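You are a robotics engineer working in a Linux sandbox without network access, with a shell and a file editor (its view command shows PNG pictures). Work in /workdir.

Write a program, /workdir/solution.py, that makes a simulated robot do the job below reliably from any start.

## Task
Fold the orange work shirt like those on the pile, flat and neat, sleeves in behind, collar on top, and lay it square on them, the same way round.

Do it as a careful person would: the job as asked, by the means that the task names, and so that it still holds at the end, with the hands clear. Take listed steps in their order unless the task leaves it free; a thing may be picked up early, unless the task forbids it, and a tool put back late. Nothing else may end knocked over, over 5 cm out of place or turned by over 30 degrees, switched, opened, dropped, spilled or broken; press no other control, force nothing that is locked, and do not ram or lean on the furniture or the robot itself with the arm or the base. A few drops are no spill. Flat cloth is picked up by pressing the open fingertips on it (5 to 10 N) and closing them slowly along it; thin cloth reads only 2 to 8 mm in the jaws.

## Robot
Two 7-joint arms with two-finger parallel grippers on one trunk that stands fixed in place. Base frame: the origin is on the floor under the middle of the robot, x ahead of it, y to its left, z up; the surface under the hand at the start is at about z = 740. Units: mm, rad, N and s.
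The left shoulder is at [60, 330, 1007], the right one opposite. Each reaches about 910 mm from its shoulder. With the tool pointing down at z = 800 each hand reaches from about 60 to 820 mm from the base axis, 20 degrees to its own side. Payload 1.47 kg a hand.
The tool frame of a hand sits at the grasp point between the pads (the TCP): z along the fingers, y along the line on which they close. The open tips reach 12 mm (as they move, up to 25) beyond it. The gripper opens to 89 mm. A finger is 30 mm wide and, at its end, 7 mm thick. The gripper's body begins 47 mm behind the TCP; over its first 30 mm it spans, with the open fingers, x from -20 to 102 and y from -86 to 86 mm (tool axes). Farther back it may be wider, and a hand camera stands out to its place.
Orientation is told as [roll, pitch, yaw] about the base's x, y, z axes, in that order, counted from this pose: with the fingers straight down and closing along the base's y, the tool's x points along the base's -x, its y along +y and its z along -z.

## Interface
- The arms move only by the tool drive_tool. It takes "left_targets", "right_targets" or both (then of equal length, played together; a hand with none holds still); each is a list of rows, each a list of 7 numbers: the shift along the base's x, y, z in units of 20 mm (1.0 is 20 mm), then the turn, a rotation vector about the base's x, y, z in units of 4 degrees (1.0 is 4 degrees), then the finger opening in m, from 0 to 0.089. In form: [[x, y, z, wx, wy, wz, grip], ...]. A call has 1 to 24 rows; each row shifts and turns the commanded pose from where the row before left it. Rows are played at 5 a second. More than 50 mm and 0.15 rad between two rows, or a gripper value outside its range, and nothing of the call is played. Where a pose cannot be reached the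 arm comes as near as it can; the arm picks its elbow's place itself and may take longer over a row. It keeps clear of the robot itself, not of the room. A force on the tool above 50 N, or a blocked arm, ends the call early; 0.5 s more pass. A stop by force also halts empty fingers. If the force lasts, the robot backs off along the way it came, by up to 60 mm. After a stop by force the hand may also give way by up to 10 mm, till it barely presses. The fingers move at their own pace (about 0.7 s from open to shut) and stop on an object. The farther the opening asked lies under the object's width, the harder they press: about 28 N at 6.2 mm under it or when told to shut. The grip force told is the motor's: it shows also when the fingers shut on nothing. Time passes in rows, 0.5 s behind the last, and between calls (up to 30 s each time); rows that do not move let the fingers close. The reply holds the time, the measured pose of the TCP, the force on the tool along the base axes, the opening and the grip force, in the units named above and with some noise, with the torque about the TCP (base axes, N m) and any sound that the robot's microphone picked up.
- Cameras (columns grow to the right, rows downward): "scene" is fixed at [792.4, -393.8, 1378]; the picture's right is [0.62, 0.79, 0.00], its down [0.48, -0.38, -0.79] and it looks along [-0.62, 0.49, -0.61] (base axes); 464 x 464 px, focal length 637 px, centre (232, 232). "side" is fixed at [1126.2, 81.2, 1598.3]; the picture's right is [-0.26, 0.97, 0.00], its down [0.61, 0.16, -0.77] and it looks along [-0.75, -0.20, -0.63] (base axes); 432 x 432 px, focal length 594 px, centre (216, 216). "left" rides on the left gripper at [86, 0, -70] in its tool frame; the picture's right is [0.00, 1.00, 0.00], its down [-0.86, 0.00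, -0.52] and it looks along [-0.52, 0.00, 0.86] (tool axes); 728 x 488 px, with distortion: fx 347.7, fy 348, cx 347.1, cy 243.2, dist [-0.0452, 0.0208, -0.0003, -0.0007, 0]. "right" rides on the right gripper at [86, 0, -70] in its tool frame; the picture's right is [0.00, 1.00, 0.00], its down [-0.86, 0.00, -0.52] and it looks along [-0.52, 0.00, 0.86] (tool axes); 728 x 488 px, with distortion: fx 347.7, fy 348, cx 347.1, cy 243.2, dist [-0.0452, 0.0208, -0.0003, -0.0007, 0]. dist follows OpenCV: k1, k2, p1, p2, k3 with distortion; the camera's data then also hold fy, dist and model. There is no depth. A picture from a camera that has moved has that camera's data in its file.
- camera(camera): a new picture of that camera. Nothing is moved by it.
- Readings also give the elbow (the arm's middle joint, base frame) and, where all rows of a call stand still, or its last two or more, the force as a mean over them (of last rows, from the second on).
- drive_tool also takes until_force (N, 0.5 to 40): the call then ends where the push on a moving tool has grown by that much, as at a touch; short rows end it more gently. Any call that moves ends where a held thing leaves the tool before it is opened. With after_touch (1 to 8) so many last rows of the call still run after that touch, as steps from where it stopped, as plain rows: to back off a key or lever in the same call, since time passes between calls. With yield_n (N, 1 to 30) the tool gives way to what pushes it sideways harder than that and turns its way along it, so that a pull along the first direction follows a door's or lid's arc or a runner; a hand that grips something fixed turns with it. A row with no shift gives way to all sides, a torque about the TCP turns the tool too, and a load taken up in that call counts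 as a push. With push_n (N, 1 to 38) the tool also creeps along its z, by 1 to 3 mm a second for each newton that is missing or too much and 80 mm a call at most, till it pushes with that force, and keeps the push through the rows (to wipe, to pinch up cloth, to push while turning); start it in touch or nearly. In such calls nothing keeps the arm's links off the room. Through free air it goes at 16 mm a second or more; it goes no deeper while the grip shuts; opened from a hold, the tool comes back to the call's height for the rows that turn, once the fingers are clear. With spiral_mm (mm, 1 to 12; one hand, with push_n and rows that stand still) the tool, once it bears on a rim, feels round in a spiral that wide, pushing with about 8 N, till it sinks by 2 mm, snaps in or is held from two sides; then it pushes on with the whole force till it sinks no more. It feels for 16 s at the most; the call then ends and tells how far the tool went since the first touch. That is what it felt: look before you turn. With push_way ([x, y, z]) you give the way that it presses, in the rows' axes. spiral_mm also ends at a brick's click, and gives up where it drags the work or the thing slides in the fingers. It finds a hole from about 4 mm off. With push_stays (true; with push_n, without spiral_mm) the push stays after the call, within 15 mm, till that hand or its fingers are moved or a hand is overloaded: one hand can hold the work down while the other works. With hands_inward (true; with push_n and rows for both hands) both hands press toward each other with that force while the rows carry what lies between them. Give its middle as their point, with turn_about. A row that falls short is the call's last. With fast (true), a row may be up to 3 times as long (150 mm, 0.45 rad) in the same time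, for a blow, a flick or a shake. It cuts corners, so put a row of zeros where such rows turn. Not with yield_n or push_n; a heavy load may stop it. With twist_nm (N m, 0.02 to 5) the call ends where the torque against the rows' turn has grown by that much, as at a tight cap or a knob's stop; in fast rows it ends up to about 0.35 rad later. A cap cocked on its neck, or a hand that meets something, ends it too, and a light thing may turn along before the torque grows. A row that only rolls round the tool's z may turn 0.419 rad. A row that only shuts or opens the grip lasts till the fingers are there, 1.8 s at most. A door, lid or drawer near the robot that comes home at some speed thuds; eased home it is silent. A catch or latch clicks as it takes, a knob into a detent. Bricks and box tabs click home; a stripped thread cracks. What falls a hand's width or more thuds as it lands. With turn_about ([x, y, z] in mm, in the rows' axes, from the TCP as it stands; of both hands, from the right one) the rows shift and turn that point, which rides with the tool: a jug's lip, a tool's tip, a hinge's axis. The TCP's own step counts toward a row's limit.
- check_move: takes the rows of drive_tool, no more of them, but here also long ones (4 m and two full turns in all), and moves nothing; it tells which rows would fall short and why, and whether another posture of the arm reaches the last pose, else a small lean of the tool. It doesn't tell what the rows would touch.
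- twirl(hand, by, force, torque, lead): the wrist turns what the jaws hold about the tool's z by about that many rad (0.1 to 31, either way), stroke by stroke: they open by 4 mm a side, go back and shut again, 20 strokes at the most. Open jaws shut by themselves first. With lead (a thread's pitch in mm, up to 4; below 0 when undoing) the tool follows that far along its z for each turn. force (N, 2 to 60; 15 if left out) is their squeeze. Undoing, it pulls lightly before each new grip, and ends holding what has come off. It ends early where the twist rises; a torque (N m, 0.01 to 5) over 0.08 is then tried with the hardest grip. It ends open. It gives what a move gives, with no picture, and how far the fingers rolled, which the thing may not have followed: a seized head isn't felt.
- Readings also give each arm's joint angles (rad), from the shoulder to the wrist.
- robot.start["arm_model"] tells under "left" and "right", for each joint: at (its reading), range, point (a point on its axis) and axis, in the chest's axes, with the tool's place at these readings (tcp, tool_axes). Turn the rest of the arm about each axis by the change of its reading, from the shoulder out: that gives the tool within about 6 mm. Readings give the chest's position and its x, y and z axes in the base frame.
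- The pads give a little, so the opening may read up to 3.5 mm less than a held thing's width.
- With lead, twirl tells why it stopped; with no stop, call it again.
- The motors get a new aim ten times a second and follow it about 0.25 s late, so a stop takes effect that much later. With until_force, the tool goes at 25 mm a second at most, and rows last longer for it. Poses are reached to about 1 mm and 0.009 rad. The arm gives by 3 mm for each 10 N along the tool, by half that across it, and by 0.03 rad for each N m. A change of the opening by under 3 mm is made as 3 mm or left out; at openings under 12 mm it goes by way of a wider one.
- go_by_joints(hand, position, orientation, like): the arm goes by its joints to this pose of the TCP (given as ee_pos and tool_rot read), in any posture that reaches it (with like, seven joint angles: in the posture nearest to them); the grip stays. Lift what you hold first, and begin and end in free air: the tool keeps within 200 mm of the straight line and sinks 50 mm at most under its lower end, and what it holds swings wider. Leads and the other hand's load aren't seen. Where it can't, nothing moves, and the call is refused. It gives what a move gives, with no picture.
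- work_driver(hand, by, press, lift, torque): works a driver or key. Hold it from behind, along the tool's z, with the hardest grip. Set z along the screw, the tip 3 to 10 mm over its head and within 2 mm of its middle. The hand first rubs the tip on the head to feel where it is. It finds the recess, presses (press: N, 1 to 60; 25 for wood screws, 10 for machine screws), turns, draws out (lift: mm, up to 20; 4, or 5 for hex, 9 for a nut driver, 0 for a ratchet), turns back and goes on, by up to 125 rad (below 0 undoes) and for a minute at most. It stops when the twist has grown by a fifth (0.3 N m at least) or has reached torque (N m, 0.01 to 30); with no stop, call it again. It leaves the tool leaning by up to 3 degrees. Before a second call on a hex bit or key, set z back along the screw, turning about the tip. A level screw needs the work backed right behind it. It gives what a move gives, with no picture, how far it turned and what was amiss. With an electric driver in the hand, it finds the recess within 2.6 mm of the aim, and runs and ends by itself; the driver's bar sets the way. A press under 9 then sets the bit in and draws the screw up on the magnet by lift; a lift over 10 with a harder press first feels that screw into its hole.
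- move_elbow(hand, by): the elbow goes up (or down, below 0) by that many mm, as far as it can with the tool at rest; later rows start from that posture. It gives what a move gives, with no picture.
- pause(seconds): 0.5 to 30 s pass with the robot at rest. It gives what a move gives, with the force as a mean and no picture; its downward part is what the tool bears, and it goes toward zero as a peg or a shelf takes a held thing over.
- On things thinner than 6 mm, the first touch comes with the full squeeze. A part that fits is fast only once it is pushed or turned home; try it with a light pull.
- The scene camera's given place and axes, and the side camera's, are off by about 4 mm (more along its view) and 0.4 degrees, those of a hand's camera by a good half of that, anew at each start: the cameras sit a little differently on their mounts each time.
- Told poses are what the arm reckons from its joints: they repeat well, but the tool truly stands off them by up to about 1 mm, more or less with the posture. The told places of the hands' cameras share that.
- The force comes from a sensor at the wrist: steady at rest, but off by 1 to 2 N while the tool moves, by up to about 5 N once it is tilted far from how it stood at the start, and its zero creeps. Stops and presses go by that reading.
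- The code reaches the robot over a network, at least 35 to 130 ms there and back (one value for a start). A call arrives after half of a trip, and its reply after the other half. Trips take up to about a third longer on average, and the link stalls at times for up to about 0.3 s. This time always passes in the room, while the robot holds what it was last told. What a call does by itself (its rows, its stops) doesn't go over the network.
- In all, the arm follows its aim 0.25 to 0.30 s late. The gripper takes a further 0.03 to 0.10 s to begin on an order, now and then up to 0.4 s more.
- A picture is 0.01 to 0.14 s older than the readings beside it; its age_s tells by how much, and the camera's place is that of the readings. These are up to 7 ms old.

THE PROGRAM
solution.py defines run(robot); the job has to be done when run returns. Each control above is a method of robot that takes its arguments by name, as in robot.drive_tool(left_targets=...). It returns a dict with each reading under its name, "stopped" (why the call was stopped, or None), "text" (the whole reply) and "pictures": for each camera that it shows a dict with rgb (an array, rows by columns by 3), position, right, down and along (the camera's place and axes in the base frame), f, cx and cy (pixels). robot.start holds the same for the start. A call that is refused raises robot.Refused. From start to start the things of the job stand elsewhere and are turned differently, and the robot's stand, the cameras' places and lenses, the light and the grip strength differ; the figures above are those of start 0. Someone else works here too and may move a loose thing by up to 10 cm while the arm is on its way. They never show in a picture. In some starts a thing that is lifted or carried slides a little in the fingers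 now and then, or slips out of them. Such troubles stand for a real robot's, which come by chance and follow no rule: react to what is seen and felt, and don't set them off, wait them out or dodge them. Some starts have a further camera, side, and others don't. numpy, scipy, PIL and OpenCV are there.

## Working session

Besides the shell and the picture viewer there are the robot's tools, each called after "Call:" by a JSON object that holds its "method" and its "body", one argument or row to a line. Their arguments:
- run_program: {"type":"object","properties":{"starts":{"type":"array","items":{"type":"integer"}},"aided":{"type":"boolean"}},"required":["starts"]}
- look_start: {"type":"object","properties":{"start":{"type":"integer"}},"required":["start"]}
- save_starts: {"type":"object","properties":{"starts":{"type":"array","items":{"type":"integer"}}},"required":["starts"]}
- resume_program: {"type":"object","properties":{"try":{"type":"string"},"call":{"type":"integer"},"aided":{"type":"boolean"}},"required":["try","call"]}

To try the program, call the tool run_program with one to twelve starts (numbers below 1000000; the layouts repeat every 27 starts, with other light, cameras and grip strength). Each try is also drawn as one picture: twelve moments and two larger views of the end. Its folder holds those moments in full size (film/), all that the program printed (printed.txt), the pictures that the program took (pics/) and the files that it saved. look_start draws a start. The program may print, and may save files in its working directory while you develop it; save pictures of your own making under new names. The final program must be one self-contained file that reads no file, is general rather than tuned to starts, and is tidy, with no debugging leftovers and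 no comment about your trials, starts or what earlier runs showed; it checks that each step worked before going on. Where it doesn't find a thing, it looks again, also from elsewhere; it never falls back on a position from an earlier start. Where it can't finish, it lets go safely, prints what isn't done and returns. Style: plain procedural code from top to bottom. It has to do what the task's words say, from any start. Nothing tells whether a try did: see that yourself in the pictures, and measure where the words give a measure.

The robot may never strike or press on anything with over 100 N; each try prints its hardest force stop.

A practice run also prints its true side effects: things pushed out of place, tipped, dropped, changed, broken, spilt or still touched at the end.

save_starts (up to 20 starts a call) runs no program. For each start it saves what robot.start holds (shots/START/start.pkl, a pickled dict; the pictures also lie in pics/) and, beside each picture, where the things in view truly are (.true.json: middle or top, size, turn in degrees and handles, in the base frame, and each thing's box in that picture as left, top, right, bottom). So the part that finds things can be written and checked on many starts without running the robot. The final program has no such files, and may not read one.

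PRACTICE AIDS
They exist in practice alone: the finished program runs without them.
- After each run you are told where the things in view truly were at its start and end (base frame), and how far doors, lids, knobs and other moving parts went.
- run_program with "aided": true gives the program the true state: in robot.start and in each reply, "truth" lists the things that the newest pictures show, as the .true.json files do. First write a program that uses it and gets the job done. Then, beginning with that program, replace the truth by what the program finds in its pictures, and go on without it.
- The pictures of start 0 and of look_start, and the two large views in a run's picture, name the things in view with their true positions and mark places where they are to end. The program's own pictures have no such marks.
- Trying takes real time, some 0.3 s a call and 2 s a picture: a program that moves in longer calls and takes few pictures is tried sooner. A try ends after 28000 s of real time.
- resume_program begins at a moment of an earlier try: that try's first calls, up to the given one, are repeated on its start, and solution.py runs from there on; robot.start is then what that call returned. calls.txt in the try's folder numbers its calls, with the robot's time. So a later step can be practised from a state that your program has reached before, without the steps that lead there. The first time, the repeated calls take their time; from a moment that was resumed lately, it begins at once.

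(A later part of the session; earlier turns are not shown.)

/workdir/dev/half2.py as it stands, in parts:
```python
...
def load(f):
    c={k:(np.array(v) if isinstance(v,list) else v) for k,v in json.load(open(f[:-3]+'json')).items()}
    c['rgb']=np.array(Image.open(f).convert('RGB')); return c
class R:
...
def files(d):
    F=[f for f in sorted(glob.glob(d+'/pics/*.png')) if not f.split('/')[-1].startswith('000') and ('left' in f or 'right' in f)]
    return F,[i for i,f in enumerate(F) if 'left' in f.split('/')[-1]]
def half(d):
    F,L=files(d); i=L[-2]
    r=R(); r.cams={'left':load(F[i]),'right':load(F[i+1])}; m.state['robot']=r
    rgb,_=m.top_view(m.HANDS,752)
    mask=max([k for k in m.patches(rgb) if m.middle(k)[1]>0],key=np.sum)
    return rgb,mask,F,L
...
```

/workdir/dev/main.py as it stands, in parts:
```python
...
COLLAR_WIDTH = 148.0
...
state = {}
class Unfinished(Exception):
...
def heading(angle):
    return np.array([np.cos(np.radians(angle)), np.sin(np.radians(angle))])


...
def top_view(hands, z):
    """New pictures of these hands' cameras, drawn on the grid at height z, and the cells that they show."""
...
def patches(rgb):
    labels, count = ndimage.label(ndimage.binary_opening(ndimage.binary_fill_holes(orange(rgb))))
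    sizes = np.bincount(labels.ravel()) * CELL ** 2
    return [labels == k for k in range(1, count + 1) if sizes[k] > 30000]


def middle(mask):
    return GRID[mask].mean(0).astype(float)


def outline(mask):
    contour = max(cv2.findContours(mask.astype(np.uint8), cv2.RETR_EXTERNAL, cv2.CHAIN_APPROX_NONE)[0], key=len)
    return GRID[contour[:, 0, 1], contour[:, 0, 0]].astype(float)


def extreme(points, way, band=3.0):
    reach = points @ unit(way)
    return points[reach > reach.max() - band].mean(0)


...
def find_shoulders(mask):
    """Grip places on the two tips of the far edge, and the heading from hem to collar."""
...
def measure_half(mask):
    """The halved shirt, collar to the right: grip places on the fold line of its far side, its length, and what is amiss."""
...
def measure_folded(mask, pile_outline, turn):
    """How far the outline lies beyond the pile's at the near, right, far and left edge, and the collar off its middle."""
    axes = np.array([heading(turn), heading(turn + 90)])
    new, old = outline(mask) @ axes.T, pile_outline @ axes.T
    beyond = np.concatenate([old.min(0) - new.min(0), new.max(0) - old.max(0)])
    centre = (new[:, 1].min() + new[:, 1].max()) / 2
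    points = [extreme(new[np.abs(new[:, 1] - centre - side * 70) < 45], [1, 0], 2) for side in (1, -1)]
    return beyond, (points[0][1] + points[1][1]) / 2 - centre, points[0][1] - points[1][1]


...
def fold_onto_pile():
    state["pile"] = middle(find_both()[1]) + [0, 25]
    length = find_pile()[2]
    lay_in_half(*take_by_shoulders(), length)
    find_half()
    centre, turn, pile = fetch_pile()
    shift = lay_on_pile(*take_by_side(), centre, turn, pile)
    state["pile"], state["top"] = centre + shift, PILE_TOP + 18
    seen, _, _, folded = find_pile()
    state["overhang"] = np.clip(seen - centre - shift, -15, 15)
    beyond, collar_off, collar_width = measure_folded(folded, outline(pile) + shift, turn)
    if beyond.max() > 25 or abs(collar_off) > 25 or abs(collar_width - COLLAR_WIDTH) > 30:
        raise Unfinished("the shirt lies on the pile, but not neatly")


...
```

View /tmp/s.png

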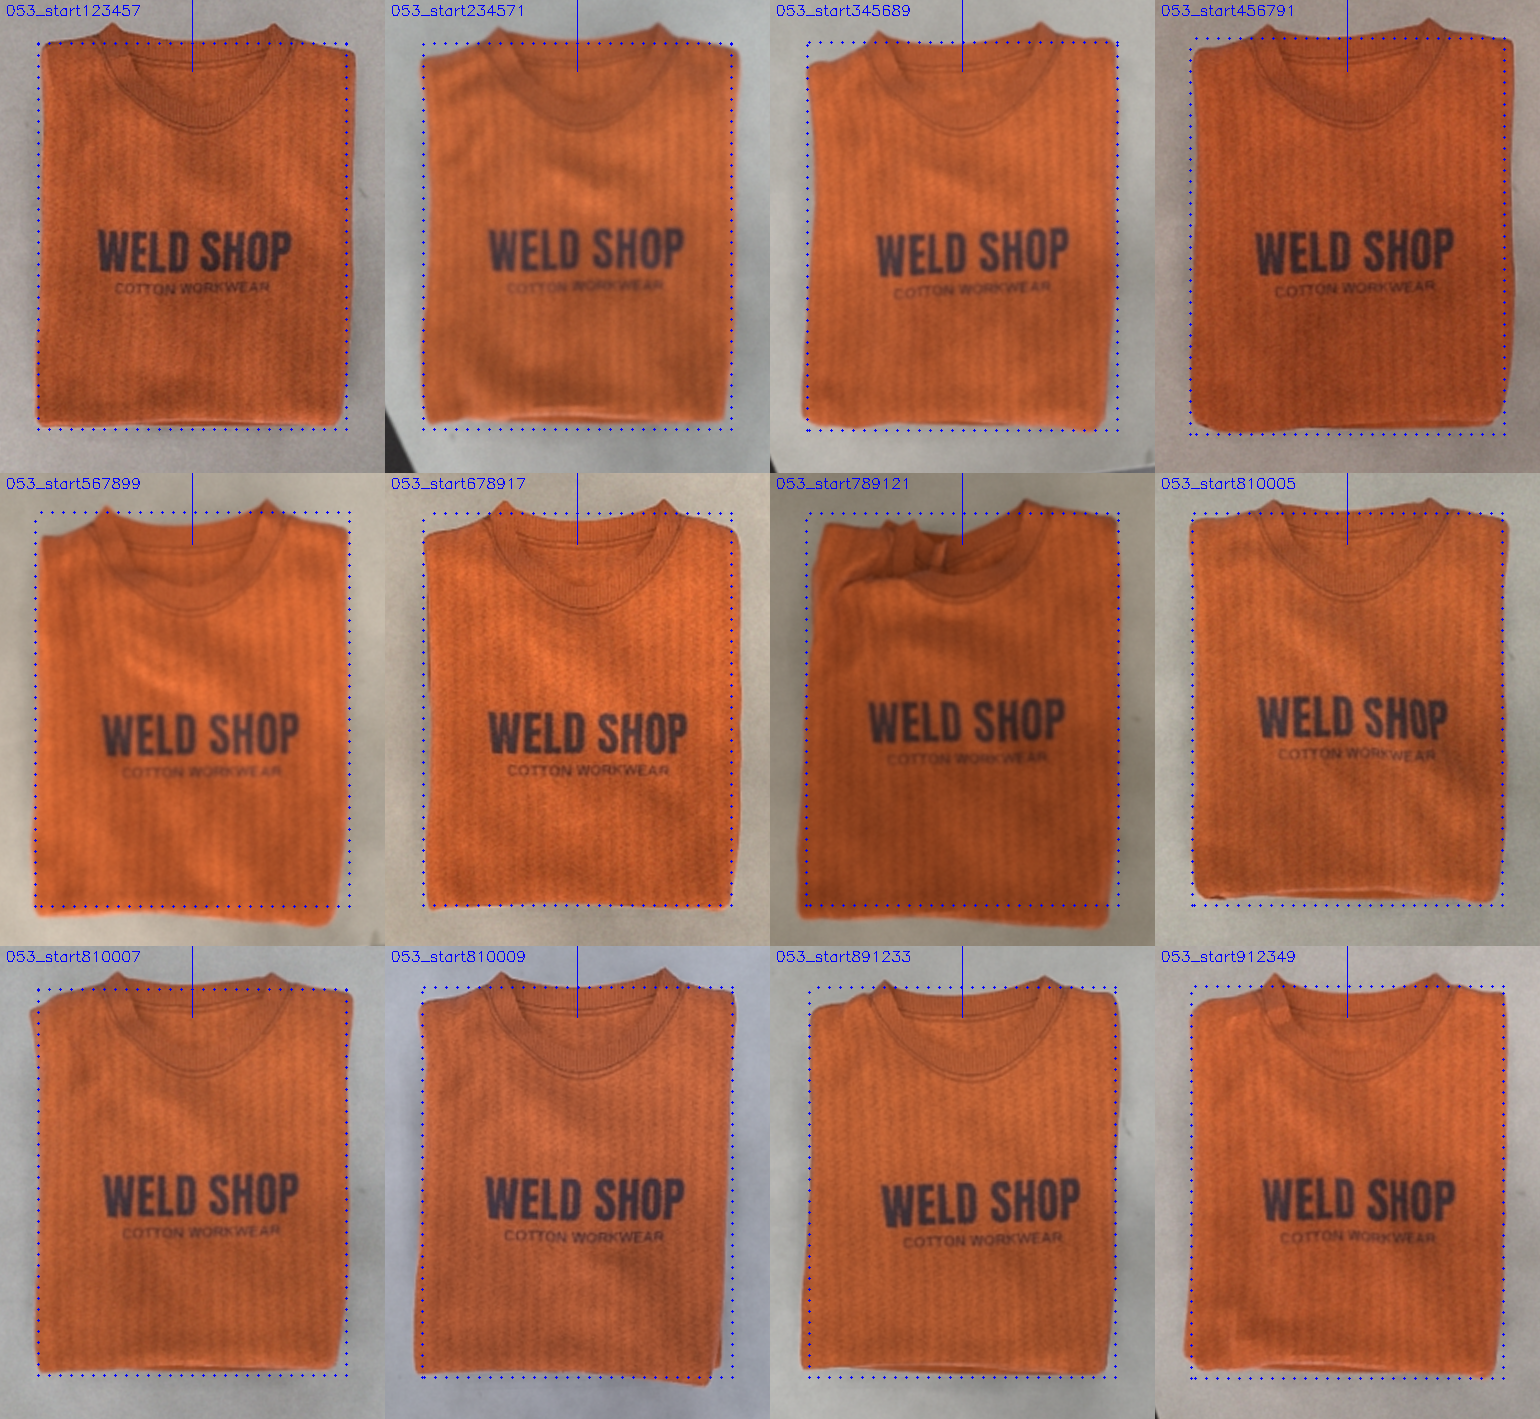

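```bash
cd /workdir && cat dev/corr.py && ls -la /tmp/corr.pkl && cat dev/half2.py && cat dev/wrap.py && ls dev
```

```text
import sys; sys.path.insert(0,'/workdir/dev')
from half2 import *
import pickle,os
from multiprocessing import Pool
def truth(lay):
    for s in os.listdir('shots'):
        if int(s)%27==lay:
            for f in glob.glob('shots/%s/pics/*.true.json'%s)+glob.glob('shots/%s/*.true.json'%s):
                for t in json.load(open(f))['things']:
                    if 'own_corners' in t: return np.array(t['own_corners'])[:,:2],np.array(t['neck'])[:2]
def one(d):
    try:
        lay=int(d.split('start')[1])%27; oc,neck=truth(lay)
        F,L=files(d)
        def views(i,z):
            r=R(); r.cams={'left':load(F[i]),'right':load(F[i+1])}; m.state['robot']=r
            return m.top_view(m.HANDS,z)
        rgb,_=views(L[1],745)
        mask=sorted(m.patches(rgb),key=lambda k:-m.middle(k)[1])[0]
        sp,yaw=m.find_shoulders(mask)
        a=m.unit(oc[0]-oc[1]); org=(oc.sum(0)+neck)/5
        ax=np.array([-m.left_of(a),a])
        ax=m.Rot.from_euler('z',-11.5,degrees=True).as_matrix()[:2,:2]@ax if 0 else ax
        out=m.heading(yaw)
        # close-up
        rgb2,seen=views(L[2],745); cl=m.orange(rgb2)&seen
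        res={}
        for h,side in zip(m.HANDS,(1,-1)):
            way=m.unit(out+side*0.75*m.left_of(out))
            near=(np.linalg.norm(m.GRID-sp[h],axis=-1)<70)&m.ndimage.binary_opening(cl)
            e=m.extreme(m.GRID[near].astype(float),way)-24*way
            res[h]=((sp[h]-org)@ax.T,(e-org)@ax.T)
        r=R(); r.cams={'right':load(F[L[0]+2])}; m.state['robot']=r
        rgb3,_=m.top_view(['right'],791); pm=min(m.patches(rgb3),key=lambda k:np.linalg.norm(m.middle(k)-r.cams['right']['position'][:2]))
        e=m.outline(pm); t=(cv2.minAreaRect(e.astype(np.float32))[2]+45)%90-45; pl=np.ptp(e@m.heading(t))
        _,hm,_,_=half(d); g,length,fault=m.measure_half(hm)
        return d[5:],lay,np.r_[res['left'][0],res['right'][0],res['left'][1],res['right'][1],pl,length]
    except Exception as e:
        return d[5:],-1,repr(e)
if __name__=='__main__':
    with Pool(4) as p: Rr=p.map(one,sys.argv[1:])
    pickle.dump(Rr,open('/tmp/corr.pkl','wb'))
    print([r for r in Rr if r[1]<0])
    G=[r for r in Rr if r[1]>=0]; X=np.array([r[2] for r in G])
    np.set_printoptions(precision=1,suppress=True,linewidth=200)
    print('cols: far L(u,v) far R(u,v) close L(u,v) close R(u,v) pile L'); print('mean',X.mean(0)); print('std',X.std(0))
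    print('corr with L',np.array([np.corrcoef(X[:,k],X[:,-1])[0,1] for k in range(9)]).round(2).tolist())
    A=np.c_[X[:,[0,1,2,3,8]]-X[:,[0,1,2,3,8]].mean(0),np.ones(len(X))]; c=np.linalg.lstsq(A,X[:,-1],rcond=None)[0]; print('fit',c.round(2).tolist(),'resid',(X[:,-1]-A@c).std())
    for k in np.argsort(X[:,-1])[[0,1,2,-4,-3,-2,-1]]: print(G[k][0],G[k][1],X[k]-np.r_[X.mean(0)[:8],0,0])
-rw-r--r-- 1 agent agent 9750 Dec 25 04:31 /tmp/corr.pkl
import sys,glob,json,cv2,numpy as np
sys.path.insert(0,'/workdir/dev')
import main as m
from PIL import Image
def load(f):
    c={k:(np.array(v) if isinstance(v,list) else v) for k,v in json.load(open(f[:-3]+'json')).items()}
    c['rgb']=np.array(Image.open(f).convert('RGB')); return c
class R:
    def camera(self,camera): return {"pictures":{camera:self.cams[camera]}}
def files(d):
    F=[f for f in sorted(glob.glob(d+'/pics/*.png')) if not f.split('/')[-1].startswith('000') and ('left' in f or 'right' in f)]
    return F,[i for i,f in enumerate(F) if 'left' in f.split('/')[-1]]
def half(d):
    F,L=files(d); i=L[-2]
    r=R(); r.cams={'left':load(F[i]),'right':load(F[i+1])}; m.state['robot']=r
    rgb,_=m.top_view(m.HANDS,752)
    mask=max([k for k in m.patches(rgb) if m.middle(k)[1]>0],key=np.sum)
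    return rgb,mask,F,L
if __name__=='__main__':
    ims=[]
    for d in sys.argv[1:]:
        rgb,mask,F,L=half(d); g,length,fault=m.measure_half(mask)
        print(d,{h:v.round() for h,v in g.items()},round(length),len(L))
        o=rgb[...,::-1].copy()
        for v in g.values(): cv2.circle(o,(int((900-v[1])/2),int((1100-v[0])/2)),3,(255,0,0),-1)
        o=cv2.resize(o[100:430,250:510],None,fx=1.5,fy=1.5,interpolation=cv2.INTER_CUBIC); cv2.putText(o,d[5:],(5,15),0,.5,(255,0,0),1)
        h=cv2.resize(cv2.imread(F[L[-1]+2]),(390,261))
        ims.append(np.vstack([o,h]))
    while len(ims)%4: ims.append(np.zeros_like(ims[0]))
    cv2.imwrite('/tmp/h.png',np.vstack([np.hstack(ims[k:k+4]) for k in range(0,len(ims),4)]))


# ---- development wrapper
import time as _time
_T0 = _time.time()


class _Log:
    def __init__(self, robot):
        self.r, self.start, self.Refused, self.n = robot, robot.start, robot.Refused, 0

    def __getattr__(self, name):
        def call(**kw):
            r = getattr(self.r, name)(**kw)
            self.n += 1
            if name != "camera":
                rows = len(kw.get("left_targets") or kw.get("right_targets") or [])
                print("#%d %s%d t=%.1f/%.0f" % (self.n, name[0], rows, r["time_s"], _time.time() - _T0),
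                      *["%s%s F%s w%.1f J%s" % (h[0], np.round(r[h + "_ee_pos"]).astype(int).tolist(), r[h + "_force"], r[h + "_width"], ",".join("%.1f" % j for j in r[h + "_joint angles"])) for h in HANDS
                        if name != "drive_tool" or h + "_targets" in kw], ("STOP " + r["stopped"][:90]) if r["stopped"] else "")
            else:
                for t in r.get("truth") or []:
                    key = (t["name"], str(t["centre"]))
                    if key not in state.setdefault("told", set()):
                        state["told"].add(key)
                        if "own_corners" in t:
                            print("   truth own", np.array(t["own_corners"]).astype(int).tolist(), "neck", t.get("neck"), "top", t["top_z"], "corners", np.array(t["corners"]).astype(int).tolist())
                        elif t["centre"][2] > 780:
                            print("   truth pile", t["centre"], t["yaw"] + 90)
            return r
        return call


def _short(v):
    if isinstance(v, np.ndarray):
        return "mask" if v.ndim > 1 else v.round().astype(int).tolist()
        return {k: _short(x) for k, x in v.items()}
    if isinstance(v, (tuple, list)):
        return [_short(x) for x in v]
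    return round(float(v), 1) if isinstance(v, (float, np.floating)) else v


def _traced(name):
    f = globals()[name]
    def g(*a, **k):
        out = f(*a, **k)
        print("  ", name, "->", _short(out))
        return out
    globals()[name] = g


for _n in ("find_pile", "find_shoulders", "measure_half", "mismatch", "measure_folded", "pile_shift"):
    if _n in globals():
        _traced(_n)
_top_view, _run = top_view, run


def top_view(hands, z):
    out = _top_view(hands, z)
    state["views"] = state.get("views", 0) + 1
    cv2.imwrite("top_%02d.png" % state["views"], out[0][..., ::-1])
    print("   view", state["views"], z)
    return out


def _resume(robot):
    s = robot.start
    state.update(robot=_Log(robot), reply=s, grip={h: 0.0 if s[h + "_grip_force"] > 5 else min(OPEN, round(s[h + "_width"]) / 1000) for h in HANDS}, top=PILE_TOP, overhang=0)


def run(robot):
    import io, contextlib
    out = io.StringIO()
    try:
        with contextlib.redirect_stdout(out):
            _run(_Log(robot))
    finally:
        open("log.txt", "w").write(out.getvalue())
        print("".join(l for l in out.getvalue().splitlines(True) if "STOP" in l or "measure_" in l or "pile_shift" in l or l[0] not in "# "), end="")
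clear.py
corr.py
dur.py
e1.py
e10.py
e11.py
e12.py
e13.py
e14.py
e15.py
e2.py
e3.py
e4.py
e5.py
e6.py
e7.py
e8.py
e9.py
fin.py
fin2.py
geo.py
half.py
half2.py
hang.py
j.py
j2.py
kin.py
lib.py
lib0.py
main.py
main_020.py
main_030.py
main_035.py
main_040.py
main_042.py
main_043.py
main_046.py
main_050.py
main_051.py
pic.py
reg.py
reg2.py
sheet.py
show.py
st.py
t_arms.py
t_collar.py
t_push.py
t_repinch.py
t_shake.py
t_side.py
t_stop.py
t_stop2.py
t_stop3.py
t_stop4.py
tab.py
v.sh
wrap.py
```

```bash
cd /workdir && cat > dev/corr2.py <<'E'
import pickle,numpy as np
np.set_printoptions(precision=1,suppress=True,linewidth=200)
Rr=pickle.load(open('/tmp/corr.pkl','rb'))
G=[r for r in Rr if r[1]>=0 and 300<r[2][-1]<420]
print(len(G),sorted(set(g[0][:3] for g in G)))
X=np.array([r[2] for r in G]); lay=np.array([r[1] for r in G])
print('mean',X.mean(0)); print('std',X.std(0))
print('corr',[round(np.corrcoef(X[:,k],X[:,-1])[0,1],2) for k in range(9)])
def fit(cols,name):
    A=np.c_[cols-cols.mean(0),np.ones(len(X))]; c=np.linalg.lstsq(A,X[:,-1],rcond=None)[0]
    print(name,c.round(2).tolist(),'resid %.1f'%(X[:,-1]-A@c).std()); return X[:,-1]-A@c
fit(X[:,[8]],'pile')
fit(X[:,[0,1,2,3,8]],'far')
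res=fit(np.c_[X[:,0:4]-X[:,4:8],X[:,8]],'far-close')
fit(np.c_[(X[:,0]-X[:,4]+X[:,2]-X[:,6])/2,X[:,8]],'depth only')
for k in np.argsort(X[:,-1]): print(G[k][0],G[k][1],(X[k,:4]-X[k,4:8]),X[k,8:],round(res[k],1))
E
python3 dev/corr2.py
```

```text
69 ['046', '047', '050', '051', '052', '053']
mean [ 105.6  166.2  198.5 -154.5  105.4  165.6  199.  -156.5  354.4  359.8]
std [2.6 2.2 2.5 2.5 1.9 1.9 2.  1.7 2.  5.2]
corr [np.float64(-0.3), np.float64(0.43), np.float64(-0.29), np.float64(-0.12), np.float64(-0.32), np.float64(0.33), np.float64(-0.18), np.float64(-0.2), np.float64(0.1)]
pile [0.27, 359.83] resid 5.2
far [-0.54, 0.93, -0.62, -0.31, 0.46, 359.83] resid 4.1
far-close [-0.08, 0.53, -1.1, 0.1, 0.27, 359.83] resid 4.8
depth only [-1.14, 0.3, 359.83] resid 5.0
053_start891233 17 [ 0.3 -1.8  0.3  3.3] [353.  344.5] -12.9
046_start1081 1 [ 2.2 -1.6  0.8  2.7] [353.9 350.1] -6.9
051_start2012 14 [-0.6 -3.4  1.   1.5] [355.3 350.1] -6.1
050_start171 9 [ 2.3 -1.  -0.3  3.3] [354.7 350.5] -8.2
052_start5408 8 [ 1.7  2.  -0.6  2.1] [355.3 352. ] -8.8
047_start135 0 [-1.7  1.6 -0.3  0.9] [353.5 353.4] -6.4
053_start912349 19 [-1.8  1.3  0.9  2.2] [354.  353.7] -5.0
050_start162 0 [ 2.  -0.2  1.3  3.6] [359.5 354.3] -4.6
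051_start2022 24 [ 0.6 -0.2 -0.1 -1.8] [354.  354.3] -4.2
051_start2024 26 [-1.   2.  -1.6  3.8] [350.6 354.5] -6.4
047_start143 8 [ 2.8  0.3 -1.1  2.8] [355.3 354.9] -5.6
047_start147 12 [-0.2  2.9  1.3  1.4] [354.  355.5] -3.3
050_start169 7 [-0.9 -0.2 -0.5  0. ] [352.6 355.5] -3.2
052_start5419 19 [-0.2  0.2 -0.2  3. ] [355.5 355.6] -4.1
053_start345689 8 [-1.9  3.6 -2.   0.6] [352.6 356.9] -5.6
052_start5403 3 [ 1.1  2.6  0.  -1.2] [352.1 356.9] -2.3
053_start810009 9 [-1.   2.8 -0.3  2.4] [354.3 357. ] -3.9
052_start5404 4 [0.3 0.8 1.4 1.8] [355. 357.] -0.9
046_start1086 6 [ 1.7 -1.1  1.2  1.8] [352.5 357.1] 0.7
053_start810007 7 [ 2.3 -1.9 -0.1  4.9] [351.8 357.8] 0.4
046_start110 2 [-0.6  0.9 -2.8  1.9] [357.5 357.8] -5.6
053_start567899 8 [-1.9  0.2 -1.7  5.8] [356.6 357.9] -4.1
047_start174 12 [-0.2  1.3 -2.3 -0.2] [352.  357.9] -3.3
053_start456791 5 [ 0.4  2.1 -1.1  2.9] [359.6 358.1] -4.7
052_start5401 1 [ 0.9  1.8 -2.4  2.9] [354.3 358.4] -4.0
052_start5412 12 [ 1.6  2.7 -2.6  1.3] [352.3 358.4] -4.1
051_start2019 21 [-0.1  1.7 -0.8  3.6] [352.2 358.6] -1.6
046_start133 25 [ 2.4  0.3 -1.1  2.7] [353.  359.2] -0.7
051_start2020 22 [ 0.9 -2.6 -1.3 -1.8] [350.8 359.4] 1.9
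047_start146 11 [ 1.1 -0.3  0.4  3. ] [354.2 359.5] 1.2
051_start2013 15 [-0.7 -0.4 -0.1  0.4] [357.3 359.6] 0.0
046_start94 13 [-0.4  2.8  0.5  4.5] [355.6 359.7] -0.7
052_start5402 2 [ 1.7  0.9 -0.4  2.7] [355.2 360.1] 0.1
050_start167 5 [ 1.3 -0.6 -1.8  2. ] [355.4 360.1] -0.6
050_start201 12 [ 1.6 -0.9  0.5  5.2] [355.9 360.1] 1.7
050_start185 23 [-0.3 -0.3 -1.2  2.2] [353.8 360.3] 0.4
050_start170 8 [-2.9  1.2  0.2  3.8] [351.8 360.4] 1.3
052_start5406 6 [-0.4  2.6  0.4  4. ] [356.4 360.4] -0.3
046_start108 0 [-1.   0.3 -1.7 -2.3] [353.  360.5] 0.3
053_start810005 5 [-1.6 -0.1  1.6  2.7] [355.3 360.7] 3.1
052_start5411 11 [-0.6  0.9  0.1  5.3] [358.5 360.8] 0.1
053_start678917 2 [ 2.8 -0.7 -0.6  2.1] [354.9 360.9] 1.8
046_start125 17 [-0.7  0.9 -0.5  4.4] [357.4 361. ] -0.0
053_start234571 22 [ 2.1  2.  -1.2  0.1] [350.2 361.1] 1.4
047_start158 23 [3.2 3.6 2.2 4.2] [356.3 361.2] 2.3
052_start5400 0 [ 1.5 -0.5 -1.7  1.5] [354.5 361.2] 0.8
053_start123457 13 [-2.4  2.6  1.1 -1.1] [352.2 361.3] 2.8
047_start154 19 [ 0.6  1.4 -0.6  0.6] [354.4 361.5] 1.3
050_start166 4 [ 0.6 -1.5 -1.9  0.8] [354.2 361.6] 1.6
047_start120 12 [-1.9  1.5 -0.8  1.9] [352.8 361.8] 1.5
047_start160 25 [ 2.6 -1.3 -2.   0.3] [352.2 362.3] 2.8
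046_start131 23 [-0.1  2.8  0.   1.9] [352.6 362.5] 2.6
051_start2016 18 [-1.7  2.8 -2.5 -0.6] [356.3 362.7] -0.9
050_start164 2 [ 1.8 -1.9  1.5  3.9] [353.7 362.9] 6.8
046_start37 10 [0.6 2.  1.6 3.7] [354.  363.1] 4.9
046_start116 8 [-3.   1.   0.6  1.7] [354.5 363.2] 4.3
050_start165 3 [-1.4  0.5 -2.5  0.1] [355.2 363.4] 1.3
051_start2014 16 [-0.7 -1.4 -0.8  1.1] [353.9 363.4] 4.5
047_start148 13 [ 0.5 -1.8 -1.8 -1. ] [355.3 364. ] 4.2
051_start2011 13 [-1.6  1.8  0.7 -1.6] [353.8 364.3] 5.5
051_start2015 17 [-0.1  1.2 -2.6  3.1] [357.1 364.7] 1.4
052_start5423 23 [ 7.1  0.4 -0.2  0.3] [354.7 365.3] 6.6
046_start127 19 [-0.1 -0.9  1.   5.9] [357.4 366.1] 7.6
050_start163 1 [ 0.   1.  -0.   1.6] [353.5 366.3] 7.0
051_start2018 20 [ 1.4 -0.9  0.5  3.8] [353.7 366.3] 8.5
052_start5425 25 [ 1.  -0.4 -0.7  1.1] [353.2 367. ] 8.0
050_start168 6 [-1.6  3.6 -1.7  4.5] [357.2 369.3] 5.6
051_start2008 10 [-1.3 -0.7 -5.4  2.9] [352.  370.9] 6.9
053_start789121 19 [-1.1  3.6 -2.   2.9] [356.7 379.7] 15.9
```

```bash
cd /workdir && cat > dev/corr3.py <<'E'
import sys; sys.path.insert(0,'/workdir/dev')
from half2 import *
import pickle,re
from multiprocessing import Pool
def one(d):
    try:
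        F,L=files(d)
        r=R(); r.cams={'left':load(F[L[1]]),'right':load(F[L[1]+1])}; m.state['robot']=r
        rgb,_=m.top_view(m.HANDS,745)
        mask=sorted(m.patches(rgb),key=lambda k:-m.middle(k)[1])[0]
        sp,yaw=m.find_shoulders(mask)
        nearest=m.outline(mask)[:,0].min()
        far=np.clip((nearest-300)/95,0,1)
        crease,facing=np.array([533+54*far,326]),-90-6*far
        _,hm,_,_=half(d); g,length,fault=m.measure_half(hm)
        e=m.outline(hm); loc=(e-crease)@np.array([m.heading(facing),m.heading(facing+90)]).T
        cr=[loc[np.abs(loc[:,1]-v)<8,0].min() for v in (-170,0,170)]
        tips=[loc[np.abs(loc[:,1]-v)<35,0].max() for v in (-74,74)]
        return d[5:],np.r_[cr,tips,far*100,yaw,np.linalg.norm(sp['left']-sp['right']),length]
    except Exception as ex:
        return d[5:],None
if __name__=='__main__':
    names=['runs/'+r[0] for r in pickle.load(open('/tmp/corr.pkl','rb')) if r[1]>=0 and 300<r[2][-1]<420]
    with Pool(4) as p: G=[g for g in p.map(one,names) if g[1] is not None]
    pickle.dump(G,open('/tmp/corr3.pkl','wb'))
    X=np.array([g[1] for g in G]); np.set_printoptions(precision=0,suppress=True,linewidth=200)
    print('crease near/mid/far, tips near/far, farther, yaw, span, L')
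    print(X.mean(0),X.std(0).round(1).tolist(),[round(float(np.corrcoef(X[:,k],X[:,-1])[0,1]),2) for k in range(8)])
    for k in np.argsort(X[:,-1]): print("%-18s"%G[k][0],X[k])
E
python3 dev/corr3.py
```

```text
crease near/mid/far, tips near/far, farther, yaw, span, L
[-18. -22. -18. 337. 341.  21.  13. 334. 360.] [6.4, 5.0, 5.6, 4.9, 4.6, 32.9, 10.4, 3.2, 5.2] [-0.38, -0.55, -0.53, 0.42, 0.49, -0.14, 0.07, 0.38]
053_start891233    [-14. -12.  -5. 334. 337.  46.  13. 328. 344.]
046_start1081      [-10. -16. -10. 336. 338.   0.   9. 327. 350.]
051_start2012      [-10. -14.  -8. 338. 340.   0.  27. 328. 350.]
050_start171       [-14. -18. -16. 332. 334.   0.  16. 332. 350.]
052_start5408      [-12. -15. -11. 338. 342.  82.   3. 329. 352.]
047_start135       [-10. -14. -20. 338. 338.   0.  27. 336. 353.]
053_start912349    [-20. -18.  -6. 336. 342.   0.  26. 337. 354.]
050_start162       [-16. -20. -12. 334. 338.   0.  27. 333. 354.]
051_start2022      [ -2. -14. -14. 338. 342.   0.   9. 335. 354.]
051_start2024      [-27. -24. -16. 329. 336.   8.  15. 330. 354.]
047_start143       [-18. -28. -22. 330. 331.  82.   2. 330. 355.]
047_start147       [-16. -27. -26. 330. 331. 100.   2. 333. 355.]
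050_start169       [-18. -20. -12. 338. 341.  21.  20. 334. 356.]
052_start5419      [-18. -20. -20. 328. 336.   0.  26. 334. 356.]
053_start345689    [-25. -23. -10. 339. 340.  80.   2. 338. 357.]
052_start5403      [-26. -26. -22. 334. 334.   0.   5. 335. 357.]
053_start810009    [-20. -20. -14. 336. 340.   0.  17. 335. 357.]
052_start5404      [-12. -18. -14. 340. 342.   2.   8. 335. 357.]
046_start1086      [-12. -20. -18. 338. 340.   0.  11. 335. 357.]
053_start810007    [-20. -26. -22. 330. 335.  21.  20. 327. 358.]
046_start110       [ -4. -12. -10. 344. 348.   0.  16. 339. 358.]
053_start567899    [-20. -20.  -9. 339. 344.  74.   3. 326. 358.]
047_start174       [-27. -28. -20. 332. 335. 100.   0. 334. 358.]
053_start456791    [ -6. -12.  -8. 352. 350.   0.  -6. 335. 358.]
052_start5401      [-28. -26. -14. 334. 338.   0.   9. 332. 358.]
052_start5412      [-32. -28. -21. 330. 335. 100.   0. 334. 358.]
051_start2019      [-20. -22. -20. 330. 338.   0.  31. 331. 359.]
046_start133       [-18. -26. -31. 331. 332.  36.  -1. 331. 359.]
051_start2020      [-12. -20. -18. 342. 342.   0.  19. 338. 359.]
047_start146       [-24. -26. -23. 336. 335.  48.  -0. 334. 359.]
051_start2013      [-16. -18. -14. 342. 344.   0.  26. 335. 360.]
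046_start94        [-21. -22. -13. 333. 344.   8.  12. 335. 360.]
052_start5402      [-22. -20. -16. 336. 342.   0.  16. 334. 360.]
050_start167       [-22. -24. -18. 336. 340.   0.  -7. 333. 360.]
050_start201       [-12. -16. -16. 341. 346. 100.   2. 334. 360.]
050_start185       [-19. -20. -15. 337. 343.   8.  31. 331. 360.]
050_start170       [-26. -27. -18. 329. 338.  84.   4. 335. 360.]
052_start5406      [-10. -16. -14. 338. 346.   0.  11. 333. 360.]
046_start108       [-12. -20. -22. 338. 340.   0.  26. 336. 360.]
053_start810005    [-24. -24. -16. 334. 342.   0.  -5. 334. 361.]
052_start5411      [-18. -18. -18. 340. 344.  44.   1. 334. 361.]
053_start678917    [-10. -18. -16. 344. 346.   0.  15. 332. 361.]
046_start125       [-13. -18. -14. 336. 345.  42.  14. 330. 361.]
053_start234571    [-18. -24. -16. 334. 342.   0.  19. 341. 361.]
047_start158       [-23. -22. -19. 337. 342.   8.  32. 336. 361.]
052_start5400      [-18. -20. -16. 338. 344.   0.  27. 335. 361.]
053_start123457    [-21. -24. -21. 333. 339.   8.  12. 338. 361.]
047_start154       [-18. -24. -20. 342. 340.   0.  25. 336. 362.]
050_start166       [-24. -28. -22. 338. 338.   0.   7. 330. 362.]
047_start120       [-29. -28. -19. 332. 339. 100.   3. 331. 362.]
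047_start160       [-26. -26. -20. 337. 340.  34.  -2. 335. 362.]
046_start131       [-19. -24. -19. 337. 342.   6.  31. 334. 362.]
051_start2016      [-10. -14.  -8. 346. 352.   0.  18. 336. 363.]
050_start164       [-14. -24. -26. 334. 340.   0.  17. 327. 363.]
046_start37        [-28. -30. -26. 334. 336.   0.  22. 338. 363.]
046_start116       [-21. -27. -25. 338. 339.  86.   4. 340. 363.]
050_start165       [-20. -24. -16. 342. 344.   0.   5. 337. 363.]
051_start2014      [-22. -26. -22. 340. 340.   0.  21. 335. 363.]
047_start148       [-15. -20. -15. 345. 347.  15.  12. 337. 364.]
051_start2011      [-14. -22. -24. 341. 343.  11.  11. 338. 364.]
051_start2015      [-16. -22. -18. 342. 346.  44.  13. 334. 365.]
052_start5423      [-26. -32. -28. 333. 335.  13.  29. 332. 365.]
046_start127       [-22. -26. -24. 338. 342.   0.  25. 330. 366.]
050_start163       [-20. -24. -22. 342. 344.   0.   9. 338. 366.]
051_start2018      [-22. -28. -26. 335. 341.  13.  10. 333. 366.]
052_start5425      [-20. -24. -20. 343. 346.  32.  -1. 336. 367.]
050_start168       [-14. -20. -16. 348. 352.   0.  10. 337. 369.]
051_start2008      [-26. -32. -30. 342. 342.   0.  22. 335. 371.]
053_start789121    [-32. -32. -22. 346. 352.   0.  25. 336. 380.]
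```

View /workdir/runs/053_start789121/film.png

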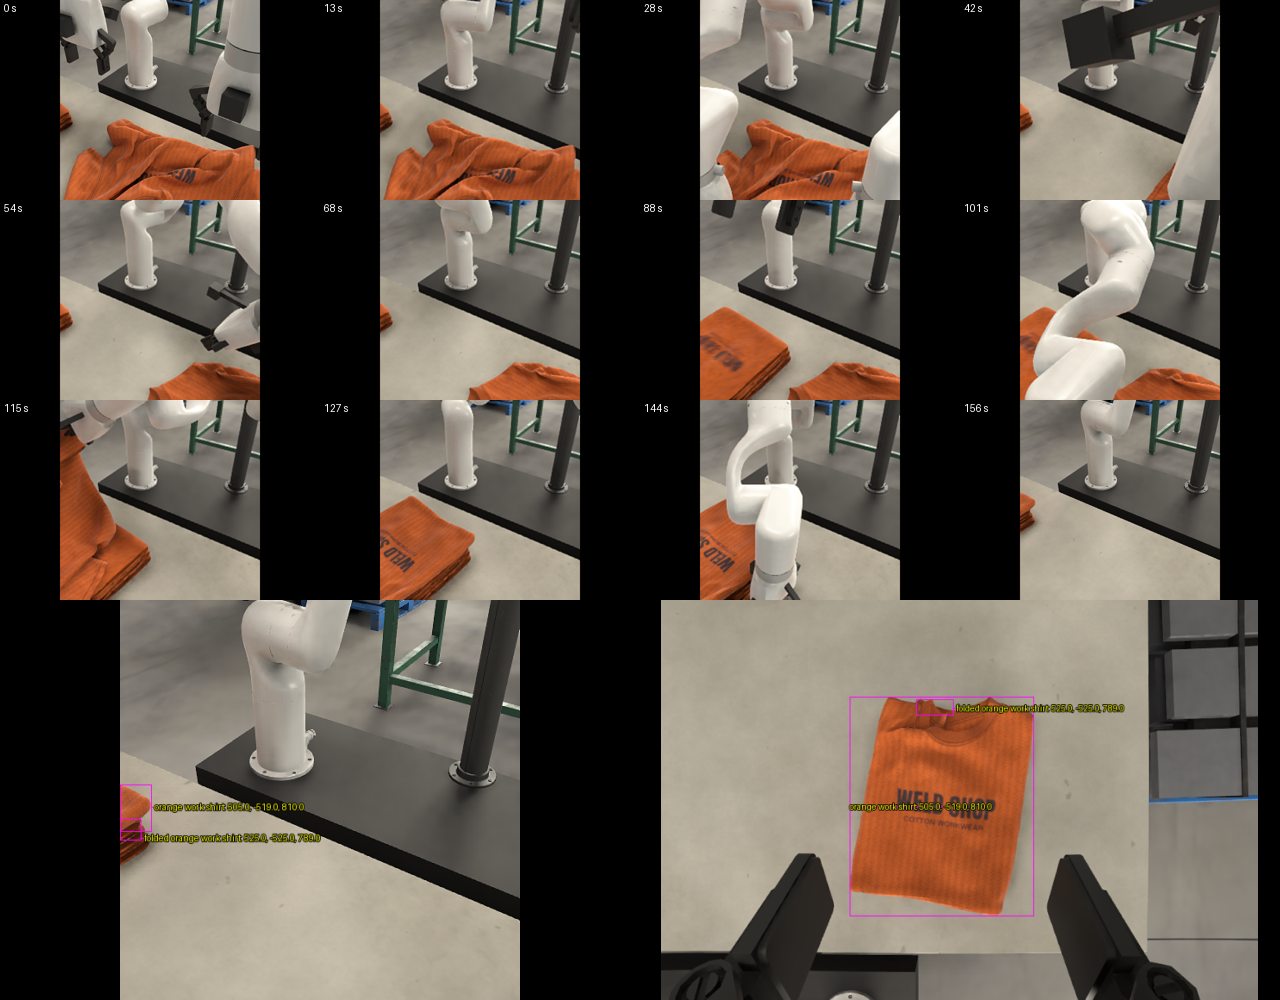

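```bash
cd /workdir && cat > dev/tips.py <<'E'
import sys,glob,json,cv2,numpy as np
sys.path.insert(0,'/workdir/dev')
import main as m
from PIL import Image
from multiprocessing import Pool
class R:
    def camera(self,camera): return {"pictures":{camera:self.cam}}
def load(f):
    c={k:(np.array(v) if isinstance(v,list) else v) for k,v in json.load(open(f[:-3]+'json')).items()}
    c['rgb']=np.array(Image.open(f).convert('RGB')); return c
def view(f,z):
    r=R(); r.cam=load(f); m.state['robot']=r
    rgb,_=m.top_view(['right'],z)
    mask=min(m.patches(rgb),key=lambda k:np.linalg.norm(m.middle(k)-r.cam['position'][:2]))
    e=m.outline(mask); t=(cv2.minAreaRect(e.astype(np.float32))[2]+45)%90-45
    return mask,t
def one(d):
    F=[f for f in sorted(glob.glob(d+'/pics/*.png')) if not f.split('/')[-1].startswith('000') and ('left' in f or 'right' in f)]
    L=[i for i,f in enumerate(F) if 'left' in f.split('/')[-1]]
    try:
        j=len(L)-1
        while L[j]-L[j-1]==2: j-=1
        pm,t=view(F[L[j]-1],791); fm,_=view(F[L[-1]+3],809)
        axes=np.array([m.heading(t),m.heading(t+90)]); new=m.outline(fm)@axes.T
        centre=(new[:,1].min()+new[:,1].max())/2
        p=[m.extreme(new[np.abs(new[:,1]-centre-s*70)<45],[1,0],2) for s in (1,-1)]
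        return d[5:],p[0]-p[1]
    except Exception as e: return d[5:],None
if __name__=='__main__':
    with Pool(4) as p: G=[g for g in p.map(one,sys.argv[1:]) if g[1] is not None]
    for n,v in sorted(G,key=lambda g:g[1][0]): print("%-18s skew %5.1f width %5.1f"%(n,*v))
E
python3 dev/tips.py runs/050_* runs/051_* runs/052_* runs/053_*
```

```text
053_start789121    skew -19.5 width 129.0
053_start345689    skew  -8.5 width 146.2
050_start167       skew  -7.9 width 146.9
052_start5401      skew  -7.6 width 130.9
052_start5408      skew  -7.0 width 147.5
052_start5412      skew  -6.4 width 138.9
051_start2018      skew  -5.6 width 151.2
052_start5402      skew  -5.6 width 147.9
053_start456791    skew  -4.9 width 145.9
053_start567899    skew  -4.7 width 145.4
050_start185       skew  -4.6 width 145.7
052_start5403      skew  -4.1 width 143.0
051_start2015      skew  -4.1 width 148.0
053_start891233    skew  -4.0 width 144.0
053_start234571    skew  -4.0 width 142.7
053_start810009    skew  -3.9 width 146.9
050_start165       skew  -3.9 width 145.0
050_start171       skew  -3.5 width 144.0
050_start166       skew  -3.4 width 143.0
050_start169       skew  -3.2 width 145.0
051_start2012      skew  -2.5 width 145.6
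051_start2008      skew  -2.1 width 137.0
052_start5423      skew  -2.0 width 144.6
051_start2014      skew  -2.0 width 143.0
051_start2024      skew  -2.0 width 145.0
053_start678917    skew  -2.0 width 144.0
053_start810005    skew  -1.9 width 140.0
050_start168       skew  -1.9 width 149.0
052_start5400      skew  -1.6 width 141.0
051_start2020      skew  -1.0 width 146.9
051_start2013      skew  -0.4 width 147.0
050_start201       skew  -0.4 width 149.0
050_start162       skew  -0.3 width 149.0
052_start5404      skew  -0.3 width 142.0
052_start5419      skew  -0.2 width 144.9
051_start2019      skew  -0.1 width 144.3
050_start164       skew  -0.1 width 146.1
052_start5425      skew   0.0 width 145.0
050_start163       skew   0.1 width 147.0
050_start170       skew   0.3 width 140.7
053_start912349    skew   0.6 width 143.9
051_start2022      skew   1.3 width 148.1
052_start5406      skew   1.6 width 149.0
051_start2016      skew   1.6 width 146.3
053_start123457    skew   1.7 width 147.1
052_start5411      skew   2.0 width 144.0
053_start810007    skew   2.2 width 140.0
051_start2011      skew   5.4 width 139.1
```

```bash
cd /workdir && python3 - <<'E'
s=open('dev/main.py').read()
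a='''    """How far the outline lies beyond the pile's at the near, right, far and left edge, and the collar off its middle."""'''
b='''    """How far the outline lies beyond the pile's at each edge, the collar off its middle, and from one collar tip to the other."""'''
assert s.count(a)==1; s=s.replace(a,b)
a="    return beyond, (points[0][1] + points[1][1]) / 2 - centre, points[0][1] - points[1][1]\n"
b="    return beyond, (points[0][1] + points[1][1]) / 2 - centre, points[0] - points[1]\n"
assert s.count(a)==1; s=s.replace(a,b)
a='''    beyond, collar_off, collar_width = measure_folded(folded, outline(pile) + shift, turn)
    if beyond.max() > 25 or abs(collar_off) > 25 or abs(collar_width - COLLAR_WIDTH) > 30:
        raise Unfinished("the shirt lies on the pile, but not neatly")
'''
b='''    beyond, collar_off, (collar_skew, collar_width) = measure_folded(folded, outline(pile) + shift, turn)
    if beyond.max() > 25:
        raise Unfinished("the shirt lies on the pile, but hangs over its edge")
    if abs(collar_off) > 25 or abs(collar_skew) > 15 or abs(collar_width - COLLAR_WIDTH) > 30:
        raise Unfinished("the shirt lies on the pile, but its collar is rumpled or off the middle")
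'''
assert s.count(a)==1; s=s.replace(a,b)
open('dev/main.py','w').write(s)
E
cp dev/main.py dev/main_054.py && cp dev/main.py solution.py && python3 -m py_compile solution.py && diff dev/main_051.py solution.py; python3 -c "print([n%27 for n in range(27000,27027)])"
```

```text
415c415
<     """How far the outline lies beyond the pile's at the near, right, far and left edge, and the collar off its middle."""
---
>     """How far the outline lies beyond the pile's at each edge, the collar off its middle, and from one collar tip to the other."""
421c421
<     return beyond, (points[0][1] + points[1][1]) / 2 - centre, points[0][1] - points[1][1]
---
>     return beyond, (points[0][1] + points[1][1]) / 2 - centre, points[0] - points[1]
619,621c619,623
<     beyond, collar_off, collar_width = measure_folded(folded, outline(pile) + shift, turn)
<     if beyond.max() > 25 or abs(collar_off) > 25 or abs(collar_width - COLLAR_WIDTH) > 30:
<         raise Unfinished("the shirt lies on the pile, but not neatly")
---
>     beyond, collar_off, (collar_skew, collar_width) = measure_folded(folded, outline(pile) + shift, turn)
>     if beyond.max() > 25:
>         raise Unfinished("the shirt lies on the pile, but hangs over its edge")
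>     if abs(collar_off) > 25 or abs(collar_skew) > 15 or abs(collar_width - COLLAR_WIDTH) > 30:
>         raise Unfinished("the shirt lies on the pile, but its collar is rumpled or off the middle")
[0, 1, 2, 3, 4, 5, 6, 7, 8, 9, 10, 11, 12, 13, 14, 15, 16, 17, 18, 19, 20, 21, 22, 23, 24, 25, 26]
```

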